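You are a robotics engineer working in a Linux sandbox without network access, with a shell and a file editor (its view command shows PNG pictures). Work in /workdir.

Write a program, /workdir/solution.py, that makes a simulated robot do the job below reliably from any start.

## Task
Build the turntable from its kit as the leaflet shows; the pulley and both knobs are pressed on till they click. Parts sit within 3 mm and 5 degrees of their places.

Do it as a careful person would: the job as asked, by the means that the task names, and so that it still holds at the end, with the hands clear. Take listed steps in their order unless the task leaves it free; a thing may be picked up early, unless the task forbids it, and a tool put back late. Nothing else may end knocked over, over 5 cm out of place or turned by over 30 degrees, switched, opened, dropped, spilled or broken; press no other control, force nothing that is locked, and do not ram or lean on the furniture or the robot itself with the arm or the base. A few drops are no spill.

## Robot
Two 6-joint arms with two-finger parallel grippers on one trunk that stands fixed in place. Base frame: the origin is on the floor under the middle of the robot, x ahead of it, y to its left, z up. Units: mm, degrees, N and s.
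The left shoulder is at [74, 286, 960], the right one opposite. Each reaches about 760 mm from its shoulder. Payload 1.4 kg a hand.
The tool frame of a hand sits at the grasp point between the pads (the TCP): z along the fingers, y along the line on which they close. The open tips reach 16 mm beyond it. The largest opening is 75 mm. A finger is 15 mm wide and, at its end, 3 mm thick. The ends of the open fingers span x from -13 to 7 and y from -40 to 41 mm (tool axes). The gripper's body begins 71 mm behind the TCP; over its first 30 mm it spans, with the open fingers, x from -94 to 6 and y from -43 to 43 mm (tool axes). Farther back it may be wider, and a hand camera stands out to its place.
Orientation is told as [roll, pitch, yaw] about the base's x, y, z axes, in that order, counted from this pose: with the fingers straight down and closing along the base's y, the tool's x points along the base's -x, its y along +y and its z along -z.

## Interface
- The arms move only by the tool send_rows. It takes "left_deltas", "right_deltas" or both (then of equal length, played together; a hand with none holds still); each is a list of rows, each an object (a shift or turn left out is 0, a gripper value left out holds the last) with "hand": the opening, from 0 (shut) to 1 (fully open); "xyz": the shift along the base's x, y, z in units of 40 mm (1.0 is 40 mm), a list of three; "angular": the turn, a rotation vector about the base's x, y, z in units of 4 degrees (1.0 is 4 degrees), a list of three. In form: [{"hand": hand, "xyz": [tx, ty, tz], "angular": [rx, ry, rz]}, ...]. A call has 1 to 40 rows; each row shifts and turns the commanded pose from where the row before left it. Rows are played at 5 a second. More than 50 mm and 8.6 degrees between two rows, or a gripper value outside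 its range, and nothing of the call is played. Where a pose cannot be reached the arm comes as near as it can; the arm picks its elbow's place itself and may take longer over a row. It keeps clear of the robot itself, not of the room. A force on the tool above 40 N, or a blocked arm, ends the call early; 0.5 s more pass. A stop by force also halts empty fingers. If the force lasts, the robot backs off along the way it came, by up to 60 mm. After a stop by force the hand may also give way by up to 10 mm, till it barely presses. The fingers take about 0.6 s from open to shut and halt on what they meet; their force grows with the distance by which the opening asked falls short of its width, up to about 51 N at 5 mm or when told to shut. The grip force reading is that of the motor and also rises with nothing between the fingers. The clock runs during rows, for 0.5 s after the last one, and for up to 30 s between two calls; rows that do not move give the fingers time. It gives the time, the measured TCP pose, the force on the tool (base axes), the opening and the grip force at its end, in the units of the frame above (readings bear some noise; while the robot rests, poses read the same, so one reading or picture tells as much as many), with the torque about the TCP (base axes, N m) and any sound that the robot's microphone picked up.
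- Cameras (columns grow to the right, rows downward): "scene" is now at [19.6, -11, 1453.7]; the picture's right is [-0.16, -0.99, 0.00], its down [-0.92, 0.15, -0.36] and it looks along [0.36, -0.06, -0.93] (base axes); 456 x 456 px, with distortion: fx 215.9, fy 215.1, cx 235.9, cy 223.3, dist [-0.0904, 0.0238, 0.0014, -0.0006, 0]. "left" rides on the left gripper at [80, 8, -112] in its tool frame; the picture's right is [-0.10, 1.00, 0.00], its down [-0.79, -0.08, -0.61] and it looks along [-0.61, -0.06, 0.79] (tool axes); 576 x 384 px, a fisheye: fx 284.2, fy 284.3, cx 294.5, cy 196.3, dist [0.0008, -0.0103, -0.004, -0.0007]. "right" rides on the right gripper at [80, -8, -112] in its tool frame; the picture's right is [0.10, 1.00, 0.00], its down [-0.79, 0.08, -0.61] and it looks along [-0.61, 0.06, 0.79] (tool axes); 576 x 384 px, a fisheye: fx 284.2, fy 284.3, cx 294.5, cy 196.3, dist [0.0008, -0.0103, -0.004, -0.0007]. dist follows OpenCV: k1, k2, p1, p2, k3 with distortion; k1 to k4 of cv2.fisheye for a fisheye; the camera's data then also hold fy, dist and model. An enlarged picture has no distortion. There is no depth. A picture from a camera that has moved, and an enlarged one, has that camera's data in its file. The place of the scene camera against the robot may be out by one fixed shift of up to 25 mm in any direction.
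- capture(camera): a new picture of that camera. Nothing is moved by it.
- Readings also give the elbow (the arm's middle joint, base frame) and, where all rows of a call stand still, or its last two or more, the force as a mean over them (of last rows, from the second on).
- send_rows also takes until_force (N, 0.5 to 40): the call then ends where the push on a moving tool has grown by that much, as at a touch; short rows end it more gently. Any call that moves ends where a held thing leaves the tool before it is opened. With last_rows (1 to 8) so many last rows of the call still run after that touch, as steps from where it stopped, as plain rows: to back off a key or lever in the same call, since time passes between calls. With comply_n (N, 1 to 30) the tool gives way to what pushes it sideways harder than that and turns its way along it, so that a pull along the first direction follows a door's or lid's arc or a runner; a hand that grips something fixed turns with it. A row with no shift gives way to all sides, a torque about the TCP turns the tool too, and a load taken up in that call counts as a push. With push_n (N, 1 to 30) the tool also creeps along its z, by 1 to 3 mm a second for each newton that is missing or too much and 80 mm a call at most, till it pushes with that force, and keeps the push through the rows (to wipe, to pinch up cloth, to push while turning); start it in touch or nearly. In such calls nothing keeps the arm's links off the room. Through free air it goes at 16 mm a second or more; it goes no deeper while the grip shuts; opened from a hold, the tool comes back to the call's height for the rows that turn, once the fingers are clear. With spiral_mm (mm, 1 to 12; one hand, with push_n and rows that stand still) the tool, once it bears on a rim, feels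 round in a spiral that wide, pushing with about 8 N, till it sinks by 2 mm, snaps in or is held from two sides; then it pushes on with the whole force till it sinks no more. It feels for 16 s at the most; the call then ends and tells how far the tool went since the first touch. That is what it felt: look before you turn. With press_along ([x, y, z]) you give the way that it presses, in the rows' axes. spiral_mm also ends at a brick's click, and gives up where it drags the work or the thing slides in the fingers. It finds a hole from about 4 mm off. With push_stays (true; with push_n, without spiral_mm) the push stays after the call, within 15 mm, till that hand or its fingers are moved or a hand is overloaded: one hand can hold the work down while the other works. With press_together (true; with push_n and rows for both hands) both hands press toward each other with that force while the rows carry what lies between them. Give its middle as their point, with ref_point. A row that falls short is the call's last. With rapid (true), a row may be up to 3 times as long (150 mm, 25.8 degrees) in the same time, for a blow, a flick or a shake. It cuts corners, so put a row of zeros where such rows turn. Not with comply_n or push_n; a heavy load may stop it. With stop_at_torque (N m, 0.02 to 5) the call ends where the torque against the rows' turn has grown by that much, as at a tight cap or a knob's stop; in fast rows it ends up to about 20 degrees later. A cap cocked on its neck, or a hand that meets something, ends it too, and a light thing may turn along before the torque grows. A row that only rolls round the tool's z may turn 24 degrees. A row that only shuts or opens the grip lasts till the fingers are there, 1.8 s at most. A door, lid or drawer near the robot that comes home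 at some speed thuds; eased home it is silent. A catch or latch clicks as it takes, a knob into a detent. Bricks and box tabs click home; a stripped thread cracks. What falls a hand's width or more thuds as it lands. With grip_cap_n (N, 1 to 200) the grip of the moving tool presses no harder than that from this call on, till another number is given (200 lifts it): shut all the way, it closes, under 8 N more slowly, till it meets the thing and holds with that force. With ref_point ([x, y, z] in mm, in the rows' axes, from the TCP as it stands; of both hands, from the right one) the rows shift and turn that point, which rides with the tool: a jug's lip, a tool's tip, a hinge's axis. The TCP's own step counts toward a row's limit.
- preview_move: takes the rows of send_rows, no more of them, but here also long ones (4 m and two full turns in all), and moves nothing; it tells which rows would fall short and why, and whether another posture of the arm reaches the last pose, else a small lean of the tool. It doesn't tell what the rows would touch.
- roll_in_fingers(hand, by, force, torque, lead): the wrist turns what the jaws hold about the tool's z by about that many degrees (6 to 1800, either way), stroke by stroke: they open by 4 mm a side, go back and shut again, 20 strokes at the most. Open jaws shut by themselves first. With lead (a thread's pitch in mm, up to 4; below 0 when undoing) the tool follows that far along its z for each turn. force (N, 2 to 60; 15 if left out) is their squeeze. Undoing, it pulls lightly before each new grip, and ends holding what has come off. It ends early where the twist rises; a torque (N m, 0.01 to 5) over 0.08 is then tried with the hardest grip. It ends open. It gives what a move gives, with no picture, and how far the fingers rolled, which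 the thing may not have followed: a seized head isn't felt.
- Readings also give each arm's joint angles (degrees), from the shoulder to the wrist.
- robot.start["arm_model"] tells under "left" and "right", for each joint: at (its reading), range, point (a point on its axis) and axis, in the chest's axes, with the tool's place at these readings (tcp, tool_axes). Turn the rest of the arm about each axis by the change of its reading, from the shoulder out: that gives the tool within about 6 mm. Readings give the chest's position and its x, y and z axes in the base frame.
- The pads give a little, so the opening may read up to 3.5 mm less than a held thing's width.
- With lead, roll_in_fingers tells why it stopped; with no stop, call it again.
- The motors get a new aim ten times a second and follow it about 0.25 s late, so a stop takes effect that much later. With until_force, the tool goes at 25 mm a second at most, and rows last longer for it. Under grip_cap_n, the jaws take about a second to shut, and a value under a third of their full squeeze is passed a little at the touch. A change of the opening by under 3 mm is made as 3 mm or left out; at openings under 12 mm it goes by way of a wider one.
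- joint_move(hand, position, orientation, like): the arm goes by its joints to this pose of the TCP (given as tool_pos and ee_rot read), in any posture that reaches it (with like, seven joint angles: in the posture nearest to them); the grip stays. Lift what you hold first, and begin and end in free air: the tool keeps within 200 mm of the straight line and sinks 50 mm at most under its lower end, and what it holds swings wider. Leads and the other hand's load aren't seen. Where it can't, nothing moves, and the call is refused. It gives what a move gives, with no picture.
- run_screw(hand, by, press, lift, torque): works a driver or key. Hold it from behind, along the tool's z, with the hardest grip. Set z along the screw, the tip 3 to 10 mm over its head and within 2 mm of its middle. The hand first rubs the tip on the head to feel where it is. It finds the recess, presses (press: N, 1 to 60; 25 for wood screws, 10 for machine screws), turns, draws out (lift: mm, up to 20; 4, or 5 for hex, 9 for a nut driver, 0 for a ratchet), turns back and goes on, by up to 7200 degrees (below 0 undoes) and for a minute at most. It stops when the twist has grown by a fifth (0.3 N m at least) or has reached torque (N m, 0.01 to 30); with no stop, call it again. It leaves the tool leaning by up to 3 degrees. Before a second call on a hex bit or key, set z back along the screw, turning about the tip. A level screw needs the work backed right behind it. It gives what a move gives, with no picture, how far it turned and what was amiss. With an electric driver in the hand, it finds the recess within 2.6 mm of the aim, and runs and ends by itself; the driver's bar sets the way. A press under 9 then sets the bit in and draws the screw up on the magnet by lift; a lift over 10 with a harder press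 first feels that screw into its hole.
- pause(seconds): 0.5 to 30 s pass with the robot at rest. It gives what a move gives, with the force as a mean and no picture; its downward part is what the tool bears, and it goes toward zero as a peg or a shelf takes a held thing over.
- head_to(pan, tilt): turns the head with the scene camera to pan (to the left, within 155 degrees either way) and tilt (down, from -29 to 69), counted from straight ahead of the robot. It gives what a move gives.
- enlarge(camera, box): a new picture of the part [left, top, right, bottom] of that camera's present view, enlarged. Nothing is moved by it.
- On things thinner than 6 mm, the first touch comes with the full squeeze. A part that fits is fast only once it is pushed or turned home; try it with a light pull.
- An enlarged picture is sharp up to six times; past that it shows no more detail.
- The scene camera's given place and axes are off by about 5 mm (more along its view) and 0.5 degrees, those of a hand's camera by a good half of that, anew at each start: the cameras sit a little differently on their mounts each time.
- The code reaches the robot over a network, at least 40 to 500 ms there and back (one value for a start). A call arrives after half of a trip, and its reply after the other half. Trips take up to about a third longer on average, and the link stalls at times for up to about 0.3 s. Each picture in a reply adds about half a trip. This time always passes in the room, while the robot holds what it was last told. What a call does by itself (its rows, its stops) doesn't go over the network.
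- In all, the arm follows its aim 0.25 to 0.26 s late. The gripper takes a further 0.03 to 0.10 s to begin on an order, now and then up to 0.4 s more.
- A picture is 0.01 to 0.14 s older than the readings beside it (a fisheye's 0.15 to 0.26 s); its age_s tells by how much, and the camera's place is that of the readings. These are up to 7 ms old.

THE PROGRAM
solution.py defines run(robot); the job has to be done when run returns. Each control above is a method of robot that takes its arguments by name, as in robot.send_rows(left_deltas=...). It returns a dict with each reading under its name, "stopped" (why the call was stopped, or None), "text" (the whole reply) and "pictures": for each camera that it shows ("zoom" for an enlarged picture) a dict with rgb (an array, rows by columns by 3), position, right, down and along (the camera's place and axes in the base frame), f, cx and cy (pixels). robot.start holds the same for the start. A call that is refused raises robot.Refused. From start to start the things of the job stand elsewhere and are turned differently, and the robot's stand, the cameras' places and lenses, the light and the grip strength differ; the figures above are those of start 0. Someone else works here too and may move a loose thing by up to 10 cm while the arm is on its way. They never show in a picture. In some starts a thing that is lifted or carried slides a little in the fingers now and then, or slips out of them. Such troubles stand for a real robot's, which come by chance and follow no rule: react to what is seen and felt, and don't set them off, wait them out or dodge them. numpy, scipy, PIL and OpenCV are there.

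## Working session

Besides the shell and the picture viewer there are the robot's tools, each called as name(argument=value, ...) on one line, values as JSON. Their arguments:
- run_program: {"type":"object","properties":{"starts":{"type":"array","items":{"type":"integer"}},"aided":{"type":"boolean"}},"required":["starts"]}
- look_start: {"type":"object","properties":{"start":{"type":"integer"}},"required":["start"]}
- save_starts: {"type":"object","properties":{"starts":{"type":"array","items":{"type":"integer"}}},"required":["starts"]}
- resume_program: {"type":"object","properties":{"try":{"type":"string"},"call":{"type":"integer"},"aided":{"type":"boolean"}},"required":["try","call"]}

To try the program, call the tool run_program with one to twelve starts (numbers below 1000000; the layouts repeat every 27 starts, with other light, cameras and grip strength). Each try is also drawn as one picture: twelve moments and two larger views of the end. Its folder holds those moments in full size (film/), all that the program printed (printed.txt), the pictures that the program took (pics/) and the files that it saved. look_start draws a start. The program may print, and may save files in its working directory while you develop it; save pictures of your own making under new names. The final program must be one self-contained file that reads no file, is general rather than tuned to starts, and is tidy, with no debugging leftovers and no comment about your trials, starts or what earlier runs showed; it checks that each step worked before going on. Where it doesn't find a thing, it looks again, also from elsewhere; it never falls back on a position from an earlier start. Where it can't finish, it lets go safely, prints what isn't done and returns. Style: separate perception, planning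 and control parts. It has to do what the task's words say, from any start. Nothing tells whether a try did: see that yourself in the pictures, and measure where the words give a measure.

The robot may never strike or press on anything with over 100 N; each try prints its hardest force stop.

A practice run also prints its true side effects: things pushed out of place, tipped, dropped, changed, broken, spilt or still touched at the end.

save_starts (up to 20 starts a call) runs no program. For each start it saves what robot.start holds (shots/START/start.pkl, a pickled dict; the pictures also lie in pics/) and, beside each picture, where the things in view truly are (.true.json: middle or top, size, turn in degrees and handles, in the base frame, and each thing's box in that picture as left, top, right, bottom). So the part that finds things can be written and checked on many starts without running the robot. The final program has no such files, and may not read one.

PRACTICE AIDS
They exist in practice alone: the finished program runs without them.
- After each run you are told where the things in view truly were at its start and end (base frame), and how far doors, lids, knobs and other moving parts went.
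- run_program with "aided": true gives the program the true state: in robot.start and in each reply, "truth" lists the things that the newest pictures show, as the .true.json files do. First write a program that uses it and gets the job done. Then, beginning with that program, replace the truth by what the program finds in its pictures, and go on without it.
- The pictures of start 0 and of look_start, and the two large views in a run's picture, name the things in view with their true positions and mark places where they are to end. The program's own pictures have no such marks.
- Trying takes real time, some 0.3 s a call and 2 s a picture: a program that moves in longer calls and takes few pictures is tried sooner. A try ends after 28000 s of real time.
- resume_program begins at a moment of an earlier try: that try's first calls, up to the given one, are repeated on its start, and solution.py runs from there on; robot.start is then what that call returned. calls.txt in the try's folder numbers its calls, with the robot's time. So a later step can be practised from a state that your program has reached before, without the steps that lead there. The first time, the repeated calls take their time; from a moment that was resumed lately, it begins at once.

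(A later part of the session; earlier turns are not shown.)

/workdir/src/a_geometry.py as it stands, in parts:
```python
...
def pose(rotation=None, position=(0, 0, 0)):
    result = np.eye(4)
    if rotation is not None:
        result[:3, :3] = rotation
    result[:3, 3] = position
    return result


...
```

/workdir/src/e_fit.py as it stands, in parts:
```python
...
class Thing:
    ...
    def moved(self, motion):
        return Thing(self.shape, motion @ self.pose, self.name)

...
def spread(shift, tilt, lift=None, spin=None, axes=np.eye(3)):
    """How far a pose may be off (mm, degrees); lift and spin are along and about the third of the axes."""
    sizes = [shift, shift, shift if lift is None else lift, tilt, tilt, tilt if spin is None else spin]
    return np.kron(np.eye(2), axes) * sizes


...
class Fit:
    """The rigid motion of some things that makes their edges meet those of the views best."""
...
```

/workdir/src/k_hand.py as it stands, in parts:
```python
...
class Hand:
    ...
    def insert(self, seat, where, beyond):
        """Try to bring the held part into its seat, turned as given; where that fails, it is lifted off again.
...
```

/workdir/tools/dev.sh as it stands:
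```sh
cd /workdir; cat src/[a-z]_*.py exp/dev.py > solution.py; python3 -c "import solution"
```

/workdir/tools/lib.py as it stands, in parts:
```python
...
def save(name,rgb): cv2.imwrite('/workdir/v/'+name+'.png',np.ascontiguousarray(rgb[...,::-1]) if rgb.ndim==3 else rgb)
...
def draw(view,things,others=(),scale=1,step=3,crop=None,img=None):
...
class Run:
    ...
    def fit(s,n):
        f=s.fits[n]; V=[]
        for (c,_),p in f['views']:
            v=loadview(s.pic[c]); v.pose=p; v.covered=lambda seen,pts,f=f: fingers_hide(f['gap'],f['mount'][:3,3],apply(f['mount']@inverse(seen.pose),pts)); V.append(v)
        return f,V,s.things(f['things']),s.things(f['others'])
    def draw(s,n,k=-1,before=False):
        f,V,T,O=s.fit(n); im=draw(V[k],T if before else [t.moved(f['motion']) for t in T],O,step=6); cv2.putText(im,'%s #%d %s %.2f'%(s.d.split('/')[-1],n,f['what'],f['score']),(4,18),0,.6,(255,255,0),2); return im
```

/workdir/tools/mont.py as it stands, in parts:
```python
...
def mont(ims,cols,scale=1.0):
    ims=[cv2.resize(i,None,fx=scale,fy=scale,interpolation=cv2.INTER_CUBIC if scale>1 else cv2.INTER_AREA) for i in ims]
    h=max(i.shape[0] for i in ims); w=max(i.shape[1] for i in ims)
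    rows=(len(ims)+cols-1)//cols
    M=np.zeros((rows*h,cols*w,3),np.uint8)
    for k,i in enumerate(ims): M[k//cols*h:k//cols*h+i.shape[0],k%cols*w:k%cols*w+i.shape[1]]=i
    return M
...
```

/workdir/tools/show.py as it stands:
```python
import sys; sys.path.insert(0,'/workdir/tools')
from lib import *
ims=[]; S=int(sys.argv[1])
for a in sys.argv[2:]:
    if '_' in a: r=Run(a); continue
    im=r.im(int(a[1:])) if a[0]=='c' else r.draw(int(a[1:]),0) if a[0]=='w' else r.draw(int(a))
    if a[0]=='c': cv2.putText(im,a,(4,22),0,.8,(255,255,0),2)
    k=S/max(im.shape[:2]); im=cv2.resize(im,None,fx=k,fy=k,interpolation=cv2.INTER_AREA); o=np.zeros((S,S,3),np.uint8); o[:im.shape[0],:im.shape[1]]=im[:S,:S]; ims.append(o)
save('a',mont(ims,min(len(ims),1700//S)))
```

run_program(starts=[104,119,126,83,85,121])

```text
start 104: the program ran to its end; ended at 607 s after 409 calls; force stops 0; side effects: none; picture: runs/028_start104/film.png
truly, at the start (base frame, mm): turntable plinth middle [455.0, 52.0, 797.0], turned -10.0 degrees; brass bearing middle [323.0, -423.0, 774.0], turned -130.0 degrees; steel spindle middle [456.0, -216.0, 793.0], turned 12.0 degrees; spoked platter middle [395.0, 300.0, 766.0], turned -90.0 degrees; cork mat middle [634.0, 329.0, 766.0], turned -14.0 degrees; record weight middle [447.0, -347.0, 772.0], turned -156.0 degrees; blue motor middle [313.0, -219.0, 782.0], turned -178.0 degrees; idler wheel middle [483.0, -153.0, 764.0], turned -30.0 degrees; arm pillar middle [439.0, -417.0, 796.0], turned 176.0 degrees; arm rest middle [500.0, -270.0, 793.0], turned -90.0 degrees; tone arm middle [586.0, -303.0, 771.0], turned 0.0 degrees; counterweight ring middle [335.0, -150.0, 766.0], turned -136.0 degrees; brass pulley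 middle [379.0, -434.0, 767.0], turned 130.0 degrees; cream knob middle [463.0, -285.0, 767.0], turned -98.0 degrees; cream knob middle [407.0, -159.0, 767.0], turned 118.0 degrees; turntable kit board middle [485.0, 0.0, 766.0], turned -90.0 degrees
truly, at the end (base frame, mm): turntable plinth middle [455.0, 52.0, 797.0], turned -10.0 degrees; brass bearing middle [323.0, -423.0, 774.0], turned -130.0 degrees; steel spindle middle [456.0, -216.0, 793.0], turned 12.0 degrees; spoked platter middle [395.0, 300.0, 766.0], turned -90.0 degrees; cork mat middle [634.0, 329.0, 766.0], turned -14.0 degrees; record weight middle [447.0, -347.0, 772.0], turned -156.0 degrees; blue motor middle [313.0, -219.0, 782.0], turned -178.0 degrees; idler wheel middle [483.0, -153.0, 764.0], turned -30.0 degrees; arm pillar middle [573.0, 94.0, 818.0], turned -133.0 degrees; arm rest middle [558.0, 13.0, 815.0], turned 170.0 degrees; tone arm middle [567.0, 31.0, 845.0], turned -10.0 degrees; counterweight ring middle [578.0, 124.0, 846.0], turned 133.0 degrees; brass pulley middle [379.0, -434.0, 767.0], turned 130.0 degrees; cream knob middle [463.0, -285.0, 767.0], turned -98.0 degrees; cream knob middle [407.0, -159.0, 767.0], turned 118.0 degrees

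start 119: the program ran to its end; ended at 259 s after 204 calls; force stops 0; side effects: none; picture: runs/028_start119/film.png
truly, at the start (base frame, mm): turntable plinth middle [415.0, -100.0, 797.0], turned -90.0 degrees; brass bearing middle [254.0, 8.0, 774.0], turned -135.0 degrees; steel spindle middle [453.0, -545.0, 784.0], turned -114.0 degrees; spoked platter middle [345.0, 200.0, 766.0], turned -90.0 degrees; cork mat middle [609.0, 246.0, 766.0], turned -95.0 degrees; record weight middle [274.0, -497.0, 772.0], turned 74.0 degrees; blue motor middle [267.0, -193.0, 782.0], turned 166.0 degrees; idler wheel middle [329.0, -303.0, 764.0], turned -81.0 degrees; arm pillar middle [302.0, -429.0, 796.0], turned -28.0 degrees; arm rest middle [450.0, -370.0, 793.0], turned -90.0 degrees; tone arm middle [536.0, -403.0, 771.0], turned 0.0 degrees; counterweight ring middle [566.0, -267.0, 766.0], turned 11.0 degrees; brass pulley middle [390.0, -327.0, 767.0], turned 158.0 degrees; cream knob middle [257.0, -281.0, 767.0], turned -175.0 degrees; cream knob middle [541.0, -558.0, 762.0], turned 158.0 degrees; turntable kit board middle [435.0, -100.0, 766.0], turned -90.0 degrees
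truly, at the end (base frame, mm): turntable plinth middle [415.0, -100.0, 797.0], turned -90.0 degrees; brass bearing middle [254.0, 8.0, 774.0], turned -135.0 degrees; steel spindle middle [453.0, -545.0, 784.0], turned -114.0 degrees; spoked platter middle [345.0, 200.0, 766.0], turned -90.0 degrees; cork mat middle [609.0, 246.0, 766.0], turned -95.0 degrees; record weight middle [274.0, -497.0, 772.0], turned 74.0 degrees; blue motor middle [267.0, -193.0, 782.0], turned 166.0 degrees; idler wheel middle [329.0, -303.0, 764.0], turned -81.0 degrees; arm pillar middle [477.0, -208.0, 818.0], turned -17.0 degrees; arm rest middle [395.0, -208.0, 815.0], turned -90.0 degrees; tone arm middle [413.0, -214.0, 845.0], turned -90.0 degrees; counterweight ring middle [508.0, -208.0, 846.0], turned 21.0 degrees; brass pulley middle [390.0, -327.0, 767.0], turned 158.0 degrees; cream knob middle [257.0, -281.0, 767.0], turned -175.0 degrees; cream knob middle [541.0, -558.0, 762.0], turned 158.0 degrees

start 126: the program ran to its end; ended at 445 s after 254 calls; force stops 0; side effects: none; picture: runs/028_start126/film.png
truly, at the start (base frame, mm): turntable plinth middle [465.0, -100.0, 797.0], turned -90.0 degrees; brass bearing middle [401.0, -444.0, 774.0], turned 60.0 degrees; steel spindle middle [373.0, -545.0, 784.0], turned 102.0 degrees; spoked platter middle [395.0, 200.0, 766.0], turned -90.0 degrees; cork mat middle [637.0, 192.0, 766.0], turned -43.0 degrees; record weight middle [308.0, -521.0, 772.0], turned 43.0 degrees; blue motor middle [384.0, -287.0, 782.0], turned 92.0 degrees; idler wheel middle [301.0, -276.0, 764.0], turned -25.0 degrees; arm pillar middle [719.0, -426.0, 764.0], turned -94.0 degrees; arm rest middle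 [500.0, -370.0, 793.0], turned -90.0 degrees; tone arm middle [586.0, -403.0, 771.0], turned 0.0 degrees; counterweight ring middle [471.0, -433.0, 766.0], turned -73.0 degrees; cream knob middle [453.0, -530.0, 767.0], turned -92.0 degrees; cream knob middle [409.0, -366.0, 767.0], turned -147.0 degrees; turntable kit board middle [485.0, -100.0, 766.0], turned -90.0 degrees
truly, at the end (base frame, mm): turntable plinth middle [465.0, -100.0, 797.0], turned -90.0 degrees; brass bearing middle [401.0, -444.0, 774.0], turned 60.0 degrees; steel spindle middle [373.0, -545.0, 784.0], turned 102.0 degrees; spoked platter middle [395.0, 200.0, 766.0], turned -90.0 degrees; cork mat middle [637.0, 192.0, 766.0], turned -43.0 degrees; record weight middle [308.0, -521.0, 772.0], turned 43.0 degrees; blue motor middle [384.0, -287.0, 782.0], turned 92.0 degrees; idler wheel middle [301.0, -276.0, 764.0], turned -25.0 degrees; arm pillar middle [527.0, -208.0, 818.0], turned -32.0 degrees; arm rest middle [445.0, -208.0, 815.0], turned -90.0 degrees; tone arm middle [463.0, -215.0, 845.0], turned -90.0 degrees; counterweight ring middle [558.0, -208.0, 846.0], turned -42.0 degrees; cream knob middle [453.0, -530.0, 767.0], turned -92.0 degrees; cream knob middle [409.0, -366.0, 767.0], turned -147.0 degrees

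start 83: the program ran to its end; ended at 325 s after 236 calls; force stops 0; side effects: none; picture: runs/028_start83/film.png
truly, at the start (base frame, mm): turntable plinth middle [465.0, 50.0, 797.0], turned -90.0 degrees; brass bearing middle [402.0, -203.0, 774.0], turned 15.0 degrees; steel spindle middle [463.0, -299.0, 793.0], turned -109.0 degrees; spoked platter middle [395.0, 350.0, 766.0], turned -90.0 degrees; cork mat middle [659.0, 337.0, 766.0], turned -89.0 degrees; record weight middle [298.0, -227.0, 772.0], turned 69.0 degrees; blue motor middle [462.0, -237.0, 782.0], turned -81.0 degrees; idler wheel middle [364.0, -369.0, 764.0], turned -49.0 degrees; arm pillar middle [635.0, 22.0, 796.0], turned 153.0 degrees; arm rest middle [500.0, -220.0, 793.0], turned -90.0 degrees; tone arm middle [586.0, -253.0, 771.0], turned 0.0 degrees; counterweight ring middle [306.0, -88.0, 766.0], turned -76.0 degrees; brass pulley middle [299.0, -157.0, 767.0], turned -52.0 degrees; cream knob middle [573.0, -411.0, 762.0], turned -166.0 degrees; cream knob middle [377.0, -129.0, 767.0], turned -161.0 degrees; turntable kit board middle [485.0, 50.0, 766.0], turned -90.0 degrees
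truly, at the end (base frame, mm): turntable plinth middle [465.0, 50.0, 797.0], turned -90.0 degrees; brass bearing middle [402.0, -203.0, 774.0], turned 15.0 degrees; steel spindle middle [463.0, -299.0, 793.0], turned -109.0 degrees; spoked platter middle [395.0, 350.0, 766.0], turned -90.0 degrees; cork mat middle [659.0, 337.0, 766.0], turned -89.0 degrees; record weight middle [298.0, -227.0, 772.0], turned 69.0 degrees; blue motor middle [462.0, -237.0, 782.0], turned -81.0 degrees; idler wheel middle [364.0, -369.0, 764.0], turned -49.0 degrees; arm pillar middle [527.0, -58.0, 818.0], turned 123.0 degrees; arm rest middle [445.0, -57.0, 815.0], turned -90.0 degrees; tone arm middle [463.0, -63.0, 845.0], turned -92.0 degrees; counterweight ring middle [558.0, -60.0, 846.0], turned -141.0 degrees; brass pulley middle [299.0, -157.0, 767.0], turned -52.0 degrees; cream knob middle [573.0, -411.0, 762.0], turned -166.0 degrees; cream knob middle [377.0, -129.0, 767.0], turned -161.0 degrees

start 85: the program ran to its end; ended at 343 s after 255 calls; force stops 0; side effects: none; picture: runs/028_start85/film.png
truly, at the start (base frame, mm): turntable plinth middle [520.0, 10.0, 797.0], turned 80.0 degrees; brass bearing middle [356.0, -356.0, 774.0], turned 1.0 degrees; steel spindle middle [290.0, -378.0, 784.0], turned -150.0 degrees; spoked platter middle [439.0, 341.0, 766.0], turned -143.0 degrees; cork mat middle [671.0, 293.0, 766.0], turned 90.0 degrees; record weight middle [354.0, -417.0, 772.0], turned -10.0 degrees; blue motor middle [429.0, -345.0, 782.0], turned -64.0 degrees; idler wheel middle [650.0, -348.0, 764.0], turned 132.0 degrees; arm pillar middle [643.0, -198.0, 796.0], turned -115.0 degrees; arm rest middle [500.0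, -270.0, 793.0], turned -90.0 degrees; tone arm middle [586.0, -303.0, 771.0], turned 0.0 degrees; counterweight ring middle [504.0, -317.0, 766.0], turned 22.0 degrees; brass pulley middle [303.0, -129.0, 767.0], turned -14.0 degrees; cream knob middle [387.0, -260.0, 767.0], turned 11.0 degrees; cream knob middle [286.0, -273.0, 763.0], turned 172.0 degrees; turntable kit board middle [485.0, 0.0, 766.0], turned -90.0 degrees
truly, at the end (base frame, mm): turntable plinth middle [520.0, 10.0, 797.0], turned 80.0 degrees; brass bearing middle [356.0, -356.0, 774.0], turned 1.0 degrees; steel spindle middle [290.0, -378.0, 784.0], turned -150.0 degrees; spoked platter middle [439.0, 341.0, 766.0], turned -143.0 degrees; cork mat middle [671.0, 293.0, 766.0], turned 90.0 degrees; record weight middle [354.0, -417.0, 772.0], turned -10.0 degrees; blue motor middle [429.0, -345.0, 782.0], turned -64.0 degrees; idler wheel middle [650.0, -348.0, 764.0], turned 132.0 degrees; arm pillar middle [478.0, 128.0, 818.0], turned -75.0 degrees; arm rest middle [559.0, 113.0, 815.0], turned -101.0 degrees; tone arm middle [541.0, 121.0, 845.0], turned 78.0 degrees; counterweight ring middle [449.0, 134.0, 846.0], turned 41.0 degrees; brass pulley middle [303.0, -129.0, 767.0], turned -14.0 degrees; cream knob middle [387.0, -260.0, 767.0], turned 11.0 degrees; cream knob middle [286.0, -273.0, 763.0], turned 172.0 degrees

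start 121: the program ran to its end; ended at 381 s after 300 calls; force stops 0; side effects: none; picture: runs/028_start121/film.png
truly, at the start (base frame, mm): turntable plinth middle [463.0, -11.0, 797.0], turned -87.0 degrees; brass bearing middle [251.0, 103.0, 774.0], turned -117.0 degrees; steel spindle middle [377.0, -208.0, 770.0], turned -78.0 degrees; spoked platter middle [345.0, 300.0, 766.0], turned -90.0 degrees; cork mat middle [628.0, 308.0, 766.0], turned 75.0 degrees; record weight middle [269.0, -421.0, 772.0], turned -177.0 degrees; blue motor middle [347.0, -476.0, 766.0], turned -4.0 degrees; idler wheel middle [612.0, -344.0, 764.0], turned 91.0 degrees; arm pillar middle [253.0, -156.0, 796.0], turned -14.0 degrees; arm rest middle [450.0, -270.0, 793.0], turned -90.0 degrees; tone arm middle [536.0, -303.0, 771.0], turned 0.0 degrees; counterweight ring middle [293.0, -79.0, 766.0], turned -99.0 degrees; brass pulley middle [246.0, -296.0, 767.0], turned 117.0 degrees; cream knob middle [381.0, -364.0, 767.0], turned 156.0 degrees; cream knob middle [596.0, -263.0, 767.0], turned -68.0 degrees; turntable kit board middle [435.0, 0.0, 766.0], turned -90.0 degrees
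truly, at the end (base frame, mm): turntable plinth middle [463.0, -11.0, 797.0], turned -87.0 degrees; brass bearing middle [251.0, 103.0, 774.0], turned -117.0 degrees; steel spindle middle [377.0, -208.0, 770.0], turned -78.0 degrees; spoked platter middle [345.0, 300.0, 766.0], turned -90.0 degrees; cork mat middle [628.0, 308.0, 766.0], turned 75.0 degrees; record weight middle [269.0, -421.0, 772.0], turned -177.0 degrees; blue motor middle [347.0, -476.0, 766.0], turned -4.0 degrees; idler wheel middle [612.0, -344.0, 764.0], turned 91.0 degrees; arm pillar middle [531.0, -115.0, 818.0], turned 68.0 degrees; arm rest middle [448.0, -119.0, 815.0], turned -87.0 degrees; tone arm middle [468.0, -124.0, 845.0], turned -87.0 degrees; counterweight ring middle [562.0, -113.0, 846.0], turned -145.0 degrees; brass pulley middle [246.0, -296.0, 767.0], turned 117.0 degrees; cream knob middle [381.0, -364.0, 767.0], turned 156.0 degrees; cream knob middle [596.0, -263.0, 767.0], turned -68.0 degrees
```

```bash
cd /workdir && for s in 104 119 126 83 85 121; do echo "== $s"; grep -E "BIAS|fork yaw|tone arm:|check tone" runs/028_start$s/printed.txt | sed -n 1,14p | cut -c1-130; done
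```

```text
== 104
 139  227 BIAS 1.2
 154  243 BIAS 1.2
 187  280 BIAS 1.2
 205  298 BIAS 1.2
 238  335 BIAS 1.2
 268  372   fork yaw 0.0 tube 9.0 at [3.9 0.1 9.9] [ 0.5 -0.5 -1.4] F [-1.1 -1.7  3.1]
tone arm: the tone arm doesn't go home
 329  473 BIAS 1.2
 351  499   fork yaw -1.3 tube 6.1 at [-0.6 -3.9  4.6] [-1.   0.5 -3.8] F [-0.3 -0.4  0.6]
 363  515   check tone arm True #406 0.61/718 [-0.5 -0.3  1. ] 0.7
tone arm: fitted
== 119
 128  180 BIAS 1.2
 150  201   fork yaw -1.3 tube 6.8 at [-0.4  0.1  5.3] [ 0.1  1.1 -0.9] F [ 1.1 -0.1 -0.4]
 159  209   check tone arm True #158 0.76/665 [ 0.3 -0.5 -0.4] 0.3
tone arm: fitted
== 126
 194  349 BIAS -1.2
 209  370   fork yaw 1.3 tube 6.6 at [-0.2 -1.2  5.6] [0.6 0.7 0.9] F [-0.1  0.1 -0.2]
 218  382   check tone arm True #266 0.78/754 [ 1.  -0.5  0.1] 0.3
tone arm: fitted
== 83
 172  244 BIAS -1.2
 183  255   fork yaw 0.0 tube 6.4 at [0.  0.5 6.2] [0.4 0.1 0. ] F [-1.4 -1.1 -0.7]
 192  265   check tone arm True #197 0.75/721 [ 1.2 -1.  -0.3] 1.7
tone arm: fitted
== 85
 180  250 BIAS -1.2
 200  266   fork yaw 0.0 tube 5.0 at [-0.4  0.4  5.1] [0.1 0.  0. ] F [ 0.4 -0.1  0.3]
 209  275   check tone arm True #244 0.69/579 [ 0.9  0.5 -0. ] 0.7
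tone arm: fitted
== 121
 238  310 BIAS -1.2
 255  323   fork yaw 0.0 tube 5.5 at [0.1 0.7 5.8] [-0.2 -0.2  0.2] F [ 0.4  1.8 -0.4]
 264  332   check tone arm True #378 0.68/693 [ 0.8  0.1 -0.9] 0.8
tone arm: fitted
```

```bash
cd /workdir && awk '$1>=120 && $1<=205' runs/028_start104/printed.txt | grep -v " loc " | cut -c1-150 | head -60
```

```text
 121  199   check pillar True #132 0.83/261 [-0.4  0.3  0.5] 0.6
 121  199   leg tone arm right [ 9.6 -0.  17.5] ax[-50.   0.] lean 50 cost 6.0 b 0 0.0s
 124  206     track True #136 0.72,0.72/793 [  95.3 -240.1    0. ] t0.0 free [  95.4 -239.9   -0.1] t0.4
 124  206   inspect True #135 0.72,0.72,0.72/793 tone arm [  95.3 -240.1    0. ] t0.0
 124  206   leg tone arm right [ 9.6 -0.  17.5] ax[-50.   0.] lean 50 cost 5.6 b 0 0.0s
 127  210     track True #140 0.69,0.68/797 [  95.3 -240.2   -0.2] t0.0 free [  95.4 -240.2   -0.2] t0.2
 130  213     track True #144 0.64,0.63/804 [  95.4 -240.6   -0.1] t0.0 free [  95.5 -240.4   -0.1] t0.3
 131  216   grip 21.3 57.0 [10.2 -0.  17.2] ax[-49.9   0.1]
 134  218     held #148 0.75,0.75/593 [ 9.6 -0.1 17.5] ax[-49.9   0. ] at [  96.7 -241.    21.3] t0.3
 134  218   next [87.3 93.6 74. ] t0.0 lean 50 True 0.0s
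 139  227     held #154 0.73,0.73/595 [10.  -0.2 16.9] ax[-50.    0.6] at [ 86.7  92.6 109. ] t0.7
 139  227 BIAS 1.2
 140  227   seat #156 0.69/354 [87.3 93.9 74. ] [-0.   0.2]
 143  231     held #159 0.72,0.72/593 [10.1 -0.2 16.8] ax[-50.    0.5] at [84.8 94.6 97.3] t0.2
 146  233     held #163 0.72,0.72/594 [10.1 -0.2 16.7] ax[-50.    0.5] at [87.5 94.  99.6] t0.3
 146  233   lined [0.2 0.1 1.1] [ 0.2 -0.1 -0.2] 4
 149  237     held #167 0.71,0.71/596 [10.1 -0.3 16.8] ax[-50.    0.6] at [92.6 98.  98.2] t2.1
 149  237   lower to 16.5 at [ 5.3  4.1 24.2] [ 1.4 -1.5  0. ] F [-0.1 -0.2  4.6] 
 151  241   RETRY tone arm
 151  241   next [87.3 93.6 74. ] t0.0 lean 50 True 0.0s
 154  243     held #171 0.74,0.74/596 [10.1 -0.3 16.8] ax[-50.    0.8] at [ 88.4  92.2 105.5] t0.2
 154  243 BIAS 1.2
 155  243   seat #173 0.69/350 [86.9 93.7 74. ] [-0.4  0.1]
 158  246     held #176 0.72,0.72/591 [10.1 -0.3 16.8] ax[-50.    0.6] at [87.4 93.1 97.8] t0.2
 161  249     held #180 0.71,0.71/595 [10.1 -0.3 16.8] ax[-50.    0.6] at [ 89.3  94.5 100.6] t0.2
 164  251     held #184 0.71,0.71/595 [10.1 -0.3 16.8] ax[-50.    0.6] at [88.1 95.5 99.3] t0.2
 164  251   lined [0.5 0.6 0.8] [ 0.1 -0.2 -0.1] 6
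 167  255     held #188 0.71,0.71/596 [10.1 -0.3 16.8] ax[-50.    0.6] at [91.4 98.3 98. ] t1.6
 167  255   lower to 16.5 at [ 3.8  3.4 24. ] [ 1.  -1.3  0.1] F [1.7 0.9 2.3] 
 170  258     held #192 0.70,0.70/594 [10.1 -0.3 16.8] ax[-50.    0.6] at [88.4 96.8 97.3] t2.0
 170  258   lower to 16.5 at [ 4.7  5.3 23.3] [ 1.3 -1.5  0.2] F [2.9 0.6 2.9] 
 173  260     held #196 0.70,0.70/596 [10.1 -0.3 16.8] ax[-50.    0.7] at [87.5 95.3 97.4] t2.2
 173  260   lower to 16.5 at [ 4.7  5.7 23.4] [ 1.3 -1.8  0.3] F [1.5 1.  2.8] 
 176  265     held #200 0.70,0.70/596 [10.1 -0.3 16.8] ax[-50.    0.6] at [87.2 93.2 97.4] t1.8
 176  265   lower to 16.5 at [ 4.4  4.  23.4] [ 1.3 -1.2  0.4] F [ 1.3 -0.3  1.6] 
 179  269     held #204 0.70,0.70/595 [10.1 -0.3 16.7] ax[-50.    0.6] at [87.4 94.5 97.3] t1.5
 179  269   lower to 16.5 at [ 4.3  3.6 23.3] [ 1.2 -1.   0.6] F [0.1 0.1 2.1] 
 182  273     held #208 0.71,0.71/594 [10.1 -0.2 16.7] ax[-50.    0.6] at [87.8 95.7 97.3] t1.7
 182  273   lower to 16.5 at [ 4.5  4.5 23.3] [ 1.2 -1.2  0.4] F [1.1 0.6 3.3] 
 184  278   RETRY tone arm
 184  278   next [87.3 93.6 74. ] t0.0 lean 50 True 0.0s
 187  280     held #212 0.73,0.73/595 [10.1 -0.2 16.8] ax[-50.    0.7] at [ 87.5  92.4 107.1] t0.4
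 187  280 BIAS 1.2
 188  280   seat #214 0.69/353 [87.1 93.6 74. ] [-0.2 -0. ]
 191  283     held #217 0.72,0.72/593 [10.  -0.3 16.9] ax[-50.    0.5] at [85.2 94.1 99.2] t0.4
 194  286     held #221 0.73,0.73/592 [10.  -0.3 16.8] ax[-50.    0.5] at [85.6 94.1 97.4] t0.3
 197  288     held #225 0.72,0.72/591 [10.  -0.3 16.8] ax[-49.9   0.7] at [ 87.   94.7 100. ] t0.1
 197  288   lined [-0.1  1.1  1.5] [ 0.1 -0.1 -0. ] 6
 200  291     held #229 0.71,0.71/595 [10.1 -0.3 16.7] ax[-50.    0.6] at [91.6 97.8 98.2] t1.9
 200  291   lower to 16.5 at [ 4.5  4.2 24.2] [ 1.4 -1.3  0.3] F [ 0.  -0.2  4. ] 
 202  296   RETRY tone arm
 202  296   next [87.3 93.6 74. ] t0.0 lean 50 True 0.0s
 205  298     held #233 0.73,0.73/593 [10.1 -0.2 16.7] ax[-50.    0.5] at [ 87.9  90.1 103.3] t0.2
 205  298 BIAS 1.2
```

```bash
cd /workdir && OMP_NUM_THREADS=1 python3 tools/show.py 560 028_start104 156 163 167 w163 w167 c148 && echo ok
```

```text
ok
```

View /workdir/v/a.png

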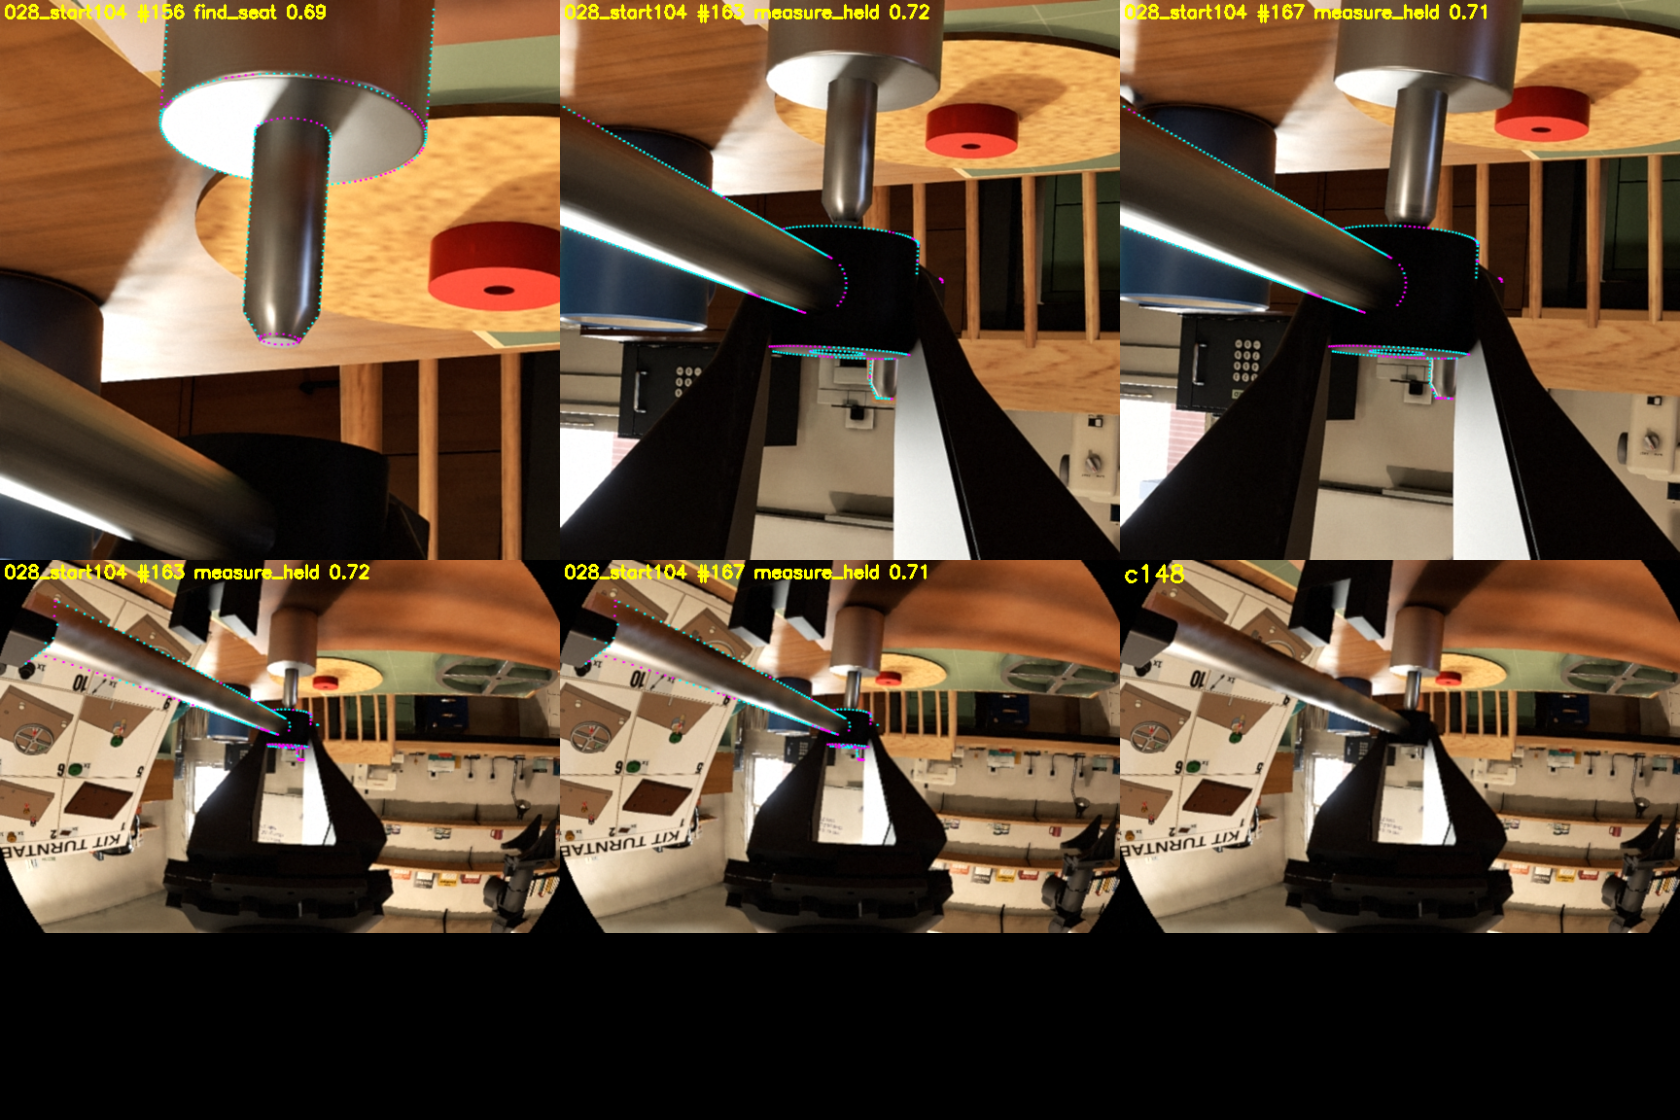

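```bash
cd /workdir && cat > /tmp/t_pin.py <<'EOF'
import sys; sys.path.insert(0,'/workdir/tools')
from lib import *
r=Run('028_start104'); ims=[]
for n in (159,163,167,184,188,192,196,200,204,208):
    f,V,T,O=r.fit(n); t=T[0].moved(f['motion']); p=[o for o in O if o.name=='pillar'][0]
    oth=[o for o in O if o is not p]+[t]
    ft=Fit(V[-1:],[p],spread(4,0),oth,step=2,tries=3000); q=p.moved(ft.motion)
    print(n,'arm',t.pose[:3,3],'pillar',q.pose[:3,3],'rel',t.pose[:3,3]-q.pose[:3,3]-(0,0,74),'%.2f'%ft.score,'eye',V[-1].eye)
    if n in(163,167,200): ims.append(draw(V[-1],[p,t],[o for o in O if o is not p],step=4))
save('a',mont([cv2.resize(i,(560,560)) for i in ims],3))
EOF
OMP_NUM_THREADS=1 python3 /tmp/t_pin.py; awk '$1>=140 && $1<=182' runs/028_start104/printed.txt | grep " loc " | cut -c1-120; grep -n "class HandCamera" -A175 src/h_eyes.py
```

```text
159 arm [84.83 94.56 97.3 ] pillar [87.05 93.37 22.38] rel [-2.22  1.19  0.92] 0.69 eye [ 16.75 -39.3  125.02]
163 arm [87.47 94.02 99.6 ] pillar [87.28 93.88 22.17] rel [0.19 0.14 3.43] 0.68 eye [ 19.19 -39.85 126.66]
167 arm [92.59 97.99 98.15] pillar [91.28 98.43 22.43] rel [ 1.31 -0.44  1.72] 0.30 eye [ 24.44 -36.79 120.82]
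184 arm [88.06 95.46 99.26] pillar [86.73 93.2  22.24] rel [1.33 2.27 3.02] 0.67 eye [ 20.02 -38.51 126.82]
188 arm [91.37 98.28 97.98] pillar [91.2  98.41 22.13] rel [ 0.18 -0.14  1.85] 0.32 eye [ 23.47 -36.41 121.96]
192 arm [88.37 96.81 97.3 ] pillar [87.84 94.89 22.24] rel [0.54 1.91 1.06] 0.60 eye [ 20.53 -38.08 120.15]
196 arm [87.54 95.28 97.4 ] pillar [87.02 93.32 22.4 ] rel [0.51 1.95 0.99] 0.69 eye [ 19.86 -39.72 120.02]
200 arm [87.24 93.17 97.41] pillar [86.84 92.06 22.62] rel [0.4  1.11 0.79] 0.61 eye [ 20.14 -41.99 120.69]
204 arm [87.38 94.5  97.3 ] pillar [86.85 92.89 22.47] rel [0.53 1.61 0.84] 0.69 eye [ 20.64 -40.71 121.22]
208 arm [87.75 95.7  97.25] pillar [87.18 93.76 22.27] rel [0.57 1.94 0.98] 0.69 eye [ 20.5  -39.31 120.95]
 142  231     loc #157 0.60,0.60/622 [ 81.6  89.  115.8] d [-1.7  0.9 -0.4] 0.1 F [1.1 1.4 0.6] gap 21.3
 145  233     loc #161 0.59,0.60/658 [ 84.2  88.5 118. ] d [-0.1 -0.3  0.2] 0.1 F [-2.2 -1.4 -1. ] gap 21.3
 148  237     loc #165 0.48,0.48/605 [ 88.9  92.  116.4] d [0.6 0.2 0.8] 0.2 F [-0.1 -0.2  4.6] gap 21.3
 153  243     loc #169 0.58,0.58/693 [ 85.   86.8 124. ] d [ 0.4 -1.5 -1.2] 0.3 F [0.9 0.4 0.2] gap 21.3
 157  246     loc #174 0.60,0.60/669 [ 84.1  87.7 116.3] d [-0.  -0.8 -0.2] 0.2 F [ 1.7  0.  -0.8] gap 21.3
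 160  249     loc #178 0.59,0.59/665 [ 85.9  88.9 119.1] d [ 0.4 -0.7  0.7] 0.1 F [-2.1 -1.5 -0.9] gap 21.3
 163  251     loc #182 0.59,0.59/654 [ 84.7  89.9 117.8] d [ 0.2 -0.3 -0.2] 0.0 F [ 0.2 -0.7  0.1] gap 21.3
 166  255     loc #186 0.49,0.49/586 [ 87.7  92.5 116.3] d [-0.1  0.3  0.9] 0.1 F [1.7 0.9 2.3] gap 21.3
 169  258     loc #190 0.56,0.56/576 [ 84.6  90.9 115.6] d [-0.6  0.3  0.1] 0.0 F [2.9 0.6 2.9] gap 21.3
 172  260     loc #194 0.58,0.58/591 [ 83.8  89.4 115.7] d [-0.7  1.  -0. ] 0.1 F [1.5 1.  2.8] gap 21.3
 175  265     loc #198 0.57,0.57/592 [ 83.7  87.3 115.7] d [-0.5 -0.1  0.5] 0.1 F [ 1.3 -0.3  1.6] gap 21.3
 178  269     loc #202 0.58,0.59/605 [ 83.9  88.6 115.6] d [ 0.5 -1.  -0.2] 0.1 F [0.1 0.1 2.1] gap 21.3
 181  273     loc #206 0.59,0.59/594 [ 84.2  89.8 115.6] d [ 0.  -0.3  0.1] 0.1 F [1.1 0.6 3.3] gap 21.3
116:class HandCamera:
117-    """Finds where a hand truly is, and measures parts from close by."""
118-
119-    def __init__(self, robot, arm, bench):
120-        self.robot, self.arm, self.bench = robot, arm, bench
121-        self.mount = inverse(arm.read) @ View(robot.start["pictures"][arm.side]).told
122-        self.wide = None
123-
124-    def calibrate(self, doubt):
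125-        """Find how the camera sits on the hand, by the open fingers."""
126-        self._capture()
127-        views = [self.wide, self.close_up(apply(self.arm.hand, (0, 0, -5)), 55)]
128-        for view in views:
129-            view.pose, view.covered = self.mount, None
130-        fingers = Thing(finger_edges(self.arm.gap), np.eye(4), "fingers")
131-        if locate_camera(views, [fingers], spread(doubt, 0.2), np.array([5, 0, 14]), step=1.5, tries=4000).score > 0.5:
132-            self.mount = self.wide.pose
133-
134-    def locate(self, tries=1500, boldness=3.5):
135-        """Correct the arm's model by the board and the plinth; returns how well they fit the picture."""
136-        arm, bench = self.arm, self.bench
137-        landmarks = [*FIXTURES, bench.plinth, *(part for part in bench.fitted.values() if part.name != "tone arm")]
138-        self._capture()
139-        others = [thing for thing in bench.things() if thing not in landmarks]
140-        doubt, pivot = arm.model.doubt(arm.posture), arm.hand[:3, 3]
141-        fit = Fit([self.wide], landmarks, 1.3 * doubt, others, pivot, tries=tries, step=4)
142-        bold = Fit([self.wide], landmarks, boldness * doubt, others, pivot, tries=12000, step=4)
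143-        if bold.score > fit.score + 0.03:
144-            fit = bold
145-        self.before = arm.hand  # DEV
146-        if fit.score >= LOCATED:
147-            variance = 2 * fit.error + np.diag([0.1, 0.1, 0.1, 0.02, 0.02, 0.02]) ** 2
148-            arm.model.learn(arm.posture, inverse(fit.motion) @ arm.hand, variance)
149-        self._place(self.wide)
150-        return fit.score
151-
152-    def close_up(self, point, radius):
153-        """An enlarged view of what lies within the radius of a point."""
154-        wide = self.wide
155-        half = np.clip(wide.focal[0] * np.arctan(radius / norm(point - wide.eye)), 48, 150)
156-        middle = np.clip(wide.project(point), half, (wide.width - half, wide.height - half))
157-        box = np.concatenate([middle - half, middle + half]).tolist()
158-        return self._place(View(self.robot.enlarge(camera=self.arm.side, box=box)["pictures"]["zoom"]))
159-
160-    def search(self, spot, radius, least):
161-        """Look for the missing parts round a spot, also among the guesses there; take in finds from that merit on."""
162-        bench, area = self.bench, spot[:2] + np.array([[-radius], [radius]])
163-        search = Search(self.close_up(spot, radius + 15), area)
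164-        guesses = [part for part in bench.guesses() if norm((part.middle - spot)[:2]) < radius]
165-        bench.loose = [part for part in bench.loose if part not in guesses]
166-        bench.loose += search.parts(bench.missing(), bench.things(), guesses, bench.refuted, least)
167-        for guess in guesses:
168-            if guess.name in bench.missing() and all(overlap(guess, part) < 2.5 for part in bench.loose):
169-                bench.loose.append(guess)
170-
171-    def inspect(self, part):
172-        """Make sure of a loose part whose pose is roughly known, and correct it; returns whether it is there."""
173-        views, others = self._views_of(part, 22), self.bench.things(part)
174-        guesses = [righted(part)] if part.pose[2, 2] > 0.99 else [righted(part), part]
175-        depth = np.concatenate([6 * unit(part.middle - part.seen_from), np.zeros(3)])
176-        fits = [refit(views, guess, np.column_stack([pose_doubt(guess, 2, 100 / part.shape.radius), depth]), others,
177-                      wary=True, tries=3000) for guess in guesses]
178-        score, found = best_of(fits)
179-        if len(views) == 1 and (score < 0.6 or found.pose[2, 2] < 0.99):
180-            guess = Search(views[0]).weigh_all_ways(found if score > 0.3 else part, others)[1]
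181-            fits += [refit(views, guess, pose_doubt(guess, shift, 40 / part.shape.radius), others, wary=True,
182-                           tries=3000) for shift in (1, 3)]
183-        score, found = best_of((score - 0.1 * leans_on_nothing(found), found) for score, found in fits)
184-        if score < 0.35:
185-            return False
186-        part.pose = found.pose
187-        part.confirmed = self.track(part, views) and not mistaken(views[-1], part, others)
188-        return part.confirmed
189-
190-    def track(self, part, views=None):
191-        """Follow up a loose part whose pose is nearly known; returns whether it is there."""
192-        views, others = views or self._views_of(part, 12), self.bench.things(part)
193-        score, found = refit(views, part, pose_doubt(part, 1, 30 / part.shape.radius), others, wary=True)
194-        ray = unit(found.middle - self.wide.eye)
195-        at_rest = settled(found, ray)
196-        if at_rest:
197-            doubt = pose_doubt(at_rest, 0.6, 0.5)
198-            if ray[2] < -GRAZING:
199-                doubt[2] = 0
200-            if at_rest.pose[2, 2] > 0.999:
201-                doubt[3:5] = 0
202-            rest_score, at_rest = refit(views, at_rest, doubt, others, wary=True)
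203-            credit = 0.08 + 0.03 * max(0, at_rest.bottom - found.bottom - 2) + 0.1 * self.is_hidden(part)
204-            if rest_score + credit > score:
205-                score, found = rest_score, at_rest
206-        if score > MADE_OUT:
207-            part.pose = found.pose
208-        return score > MADE_OUT
209-
210-    def is_hidden(self, part):
211-        return self.bench.hidden_share(part, self.wide.eye) > 0.65
212-
213-    def measure_held(self):
214-        """Find how the held part sits in the fingers; returns whether it was made out."""
215-        arm, part = self.arm, self.arm.part
216-        views = self._views_of(part, 8)
217-        score, found = self._fit_held(views, 0, np.zeros(3), 1)
218-        swivels = [angle * arm.hand[:3, 1] for angle in (0, 15, -15, 30, -30)]
219-        if part.name == "tone arm":
220-            swivels[1:1] = [angle * part.pose[:3, 2] for angle in (16, -16)]
221-        for swivel in swivels:
222-            slid = self._fit_held(views, 0, swivel, 5)
223-            if slid[0] > score + 0.04:
224-                score, found = slid
225-            if score > 0.55:
226-                break
227-        if score <= MADE_OUT:
228-            score, found = best_of(self._fit_held(views, sag, np.zeros(3), 5) for sag in (8, 14, 20))
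229-            score -= 0.2
230-        self.score = score  # DEV
231-        if score > MADE_OUT:
232-            part.pose, arm.held = found.pose, inverse(arm.hand) @ found.pose
233-        return score > MADE_OUT
234-
235-    def _fit_held(self, views, sag, swivel, looseness):
236-        """Depth is hard to see, so a slide along the line of sight counts only as far as one across it shows."""
237-        arm, part = self.arm, self.arm.part
238-        pivot, closing, others = apply(arm.hand, PINCH), arm.hand[:3, 1], self.bench.things(part)
239-        doubt = np.kron(np.eye(2), arm.hand[:3, :3]) * (0.6, 0.4, 0.6, 0.6, 1.2, 0.6)
240-
241-        def slide_of(thing):
242-            return apply(thing.pose @ inverse(arm.gripped), PINCH) - pivot
243-
244-        guess = part.moved(twist(np.concatenate([-(slide_of(part) @ closing) * closing - sag * Z, swivel]), pivot))
245-        spin = np.concatenate([np.zeros(3), 1.4 * (looseness - 1) * (part.name == "tone arm") * part.pose[:3, 2]])
246-        squaring = np.concatenate([np.zeros(3), np.degrees(arm.gripped[1, 2]) * np.cross(closing, part.pose[:3, 2])])
247-        loose = np.column_stack([doubt * ((looseness, 1) * 3), spin, squaring])
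248-        score, found = refit(views, guess, loose, others, pivot=pivot, tries=800 * looseness)
249-        slide, ray = slide_of(found), unit(pivot - self.wide.eye)
250-        limit = 0.5 + 1.6 * norm(np.cross(slide, ray))
251-        excess = (slide @ ray - np.clip(slide @ ray, -limit, limit)) * ray
252-        if excess.any():
253-            fit = refit(views, found.moved(pose(None, -excess)), across(doubt, ray), others, pivot=pivot, tries=500)
254-            if fit[0] > score - 0.15:
255-                return fit
256-        return score, found
257-
258-    def find_seat(self, seat):
259-        """The pose that a part has in its seat, by the pin or hole as it now stands; None if that isn't there."""
260-        host = self.bench.host(seat)
261-        point = self.bench.place_of(seat)[:3, 3] + (seat.entry - seat.home - 4) * Z
262-        views = [self.close_up(point, 28)]
263-        score, found = refit(views, host, spread(0.7, 0, 0.4), self.bench.things(host), pivot=point)
264-        if score > MADE_OUT:
265-            return self.bench.place_of(seat, found)
266-        plinth = self.bench.plinth
267-        support = Outline(self.wide, [plinth], self.bench.things(plinth), 4).support()
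268-        return self.bench.place_of(seat) if support.sum() >= 0.25 * len(support) else None
269-
270-    def height_over(self, seat):
271-        """How far the held part is above its seat, whose host may have risen with it; infinite if that isn't seen."""
272-        self._capture()
273-        part, host, home = self.arm.part, self.bench.host(seat), self.bench.place_of(seat)
274-        views, point = [self.wide, self.close_up(part.pose[:3, 3], 35)], home[:3, 3]
275-        guesses = [host.moved(pose(None, share * (part.pose - home)[:3, 3])) for share in (0, 0.5, 1)]
276-        score, found = best_of(refit(views, guess, spread(1, 0.7, 1.5), self.bench.things(host), pivot=point,
277-                                     tries=4000) for guess in guesses)
278-        return (part.pose - found.pose @ inverse(host.pose) @ home)[2, 3] if score > LOCATED else np.inf
279-
280-    def measure_fitted(self, part):
281-        """How well a part that has been let go in its seat is made out, and the part as it is seen."""
282-        doubt = spread(1.2, 30 / part.shape.radius, 2.5, 0.7 * (part.name in SYMMETRY))
283-        return refit(self._views_of(part, 8), part, doubt, self.bench.things(part), tries=4000)
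284-
285-    def _views_of(self, part, margin):
286-        if part.shape.radius > 60:
287-            return [self.wide, self.close_up(apply(part.pose, 8 * Z), 35 + margin)]
288-        return [self.close_up(part.middle, part.shape.radius + margin)]
289-
290-    def _capture(self):
291-        self.wide = self._place(View(self.robot.capture(camera=self.arm.side)["pictures"][self.arm.side]))
```

```bash
cd /workdir && for d in runs/02[0-6]_start*; do [ -d $d ] && grep -h "RETRY" $d/printed.txt | awk '{$1="";$2="";print}' | sort | uniq -c | awk -v d=$(basename $d) '{print d, $0}'; done | awk '{k=$4" "$5; n[k]++; h[k]=h[k]" "$2} END{for(k in n) print k, n[k], ":", h[k]}'; ls -d runs/02[0-6]_start* | wc -l
```

```text
pillar  2 :  1 1
tone knob 4 :  2 1 1 1
volume knob 4 :  1 2 1 1
ring  1 :  1
rest  5 :  1 1 1 1 1
bearing  1 :  1
tone arm 5 :  1 1 2 2 1
pulley  3 :  1 1 1
motor  2 :  1 1
spindle  3 :  1 2 1
64
```

```bash
cd /workdir && cp -r src bak/src_029 && sh tools/dev.sh
```

```text
(no output)
```

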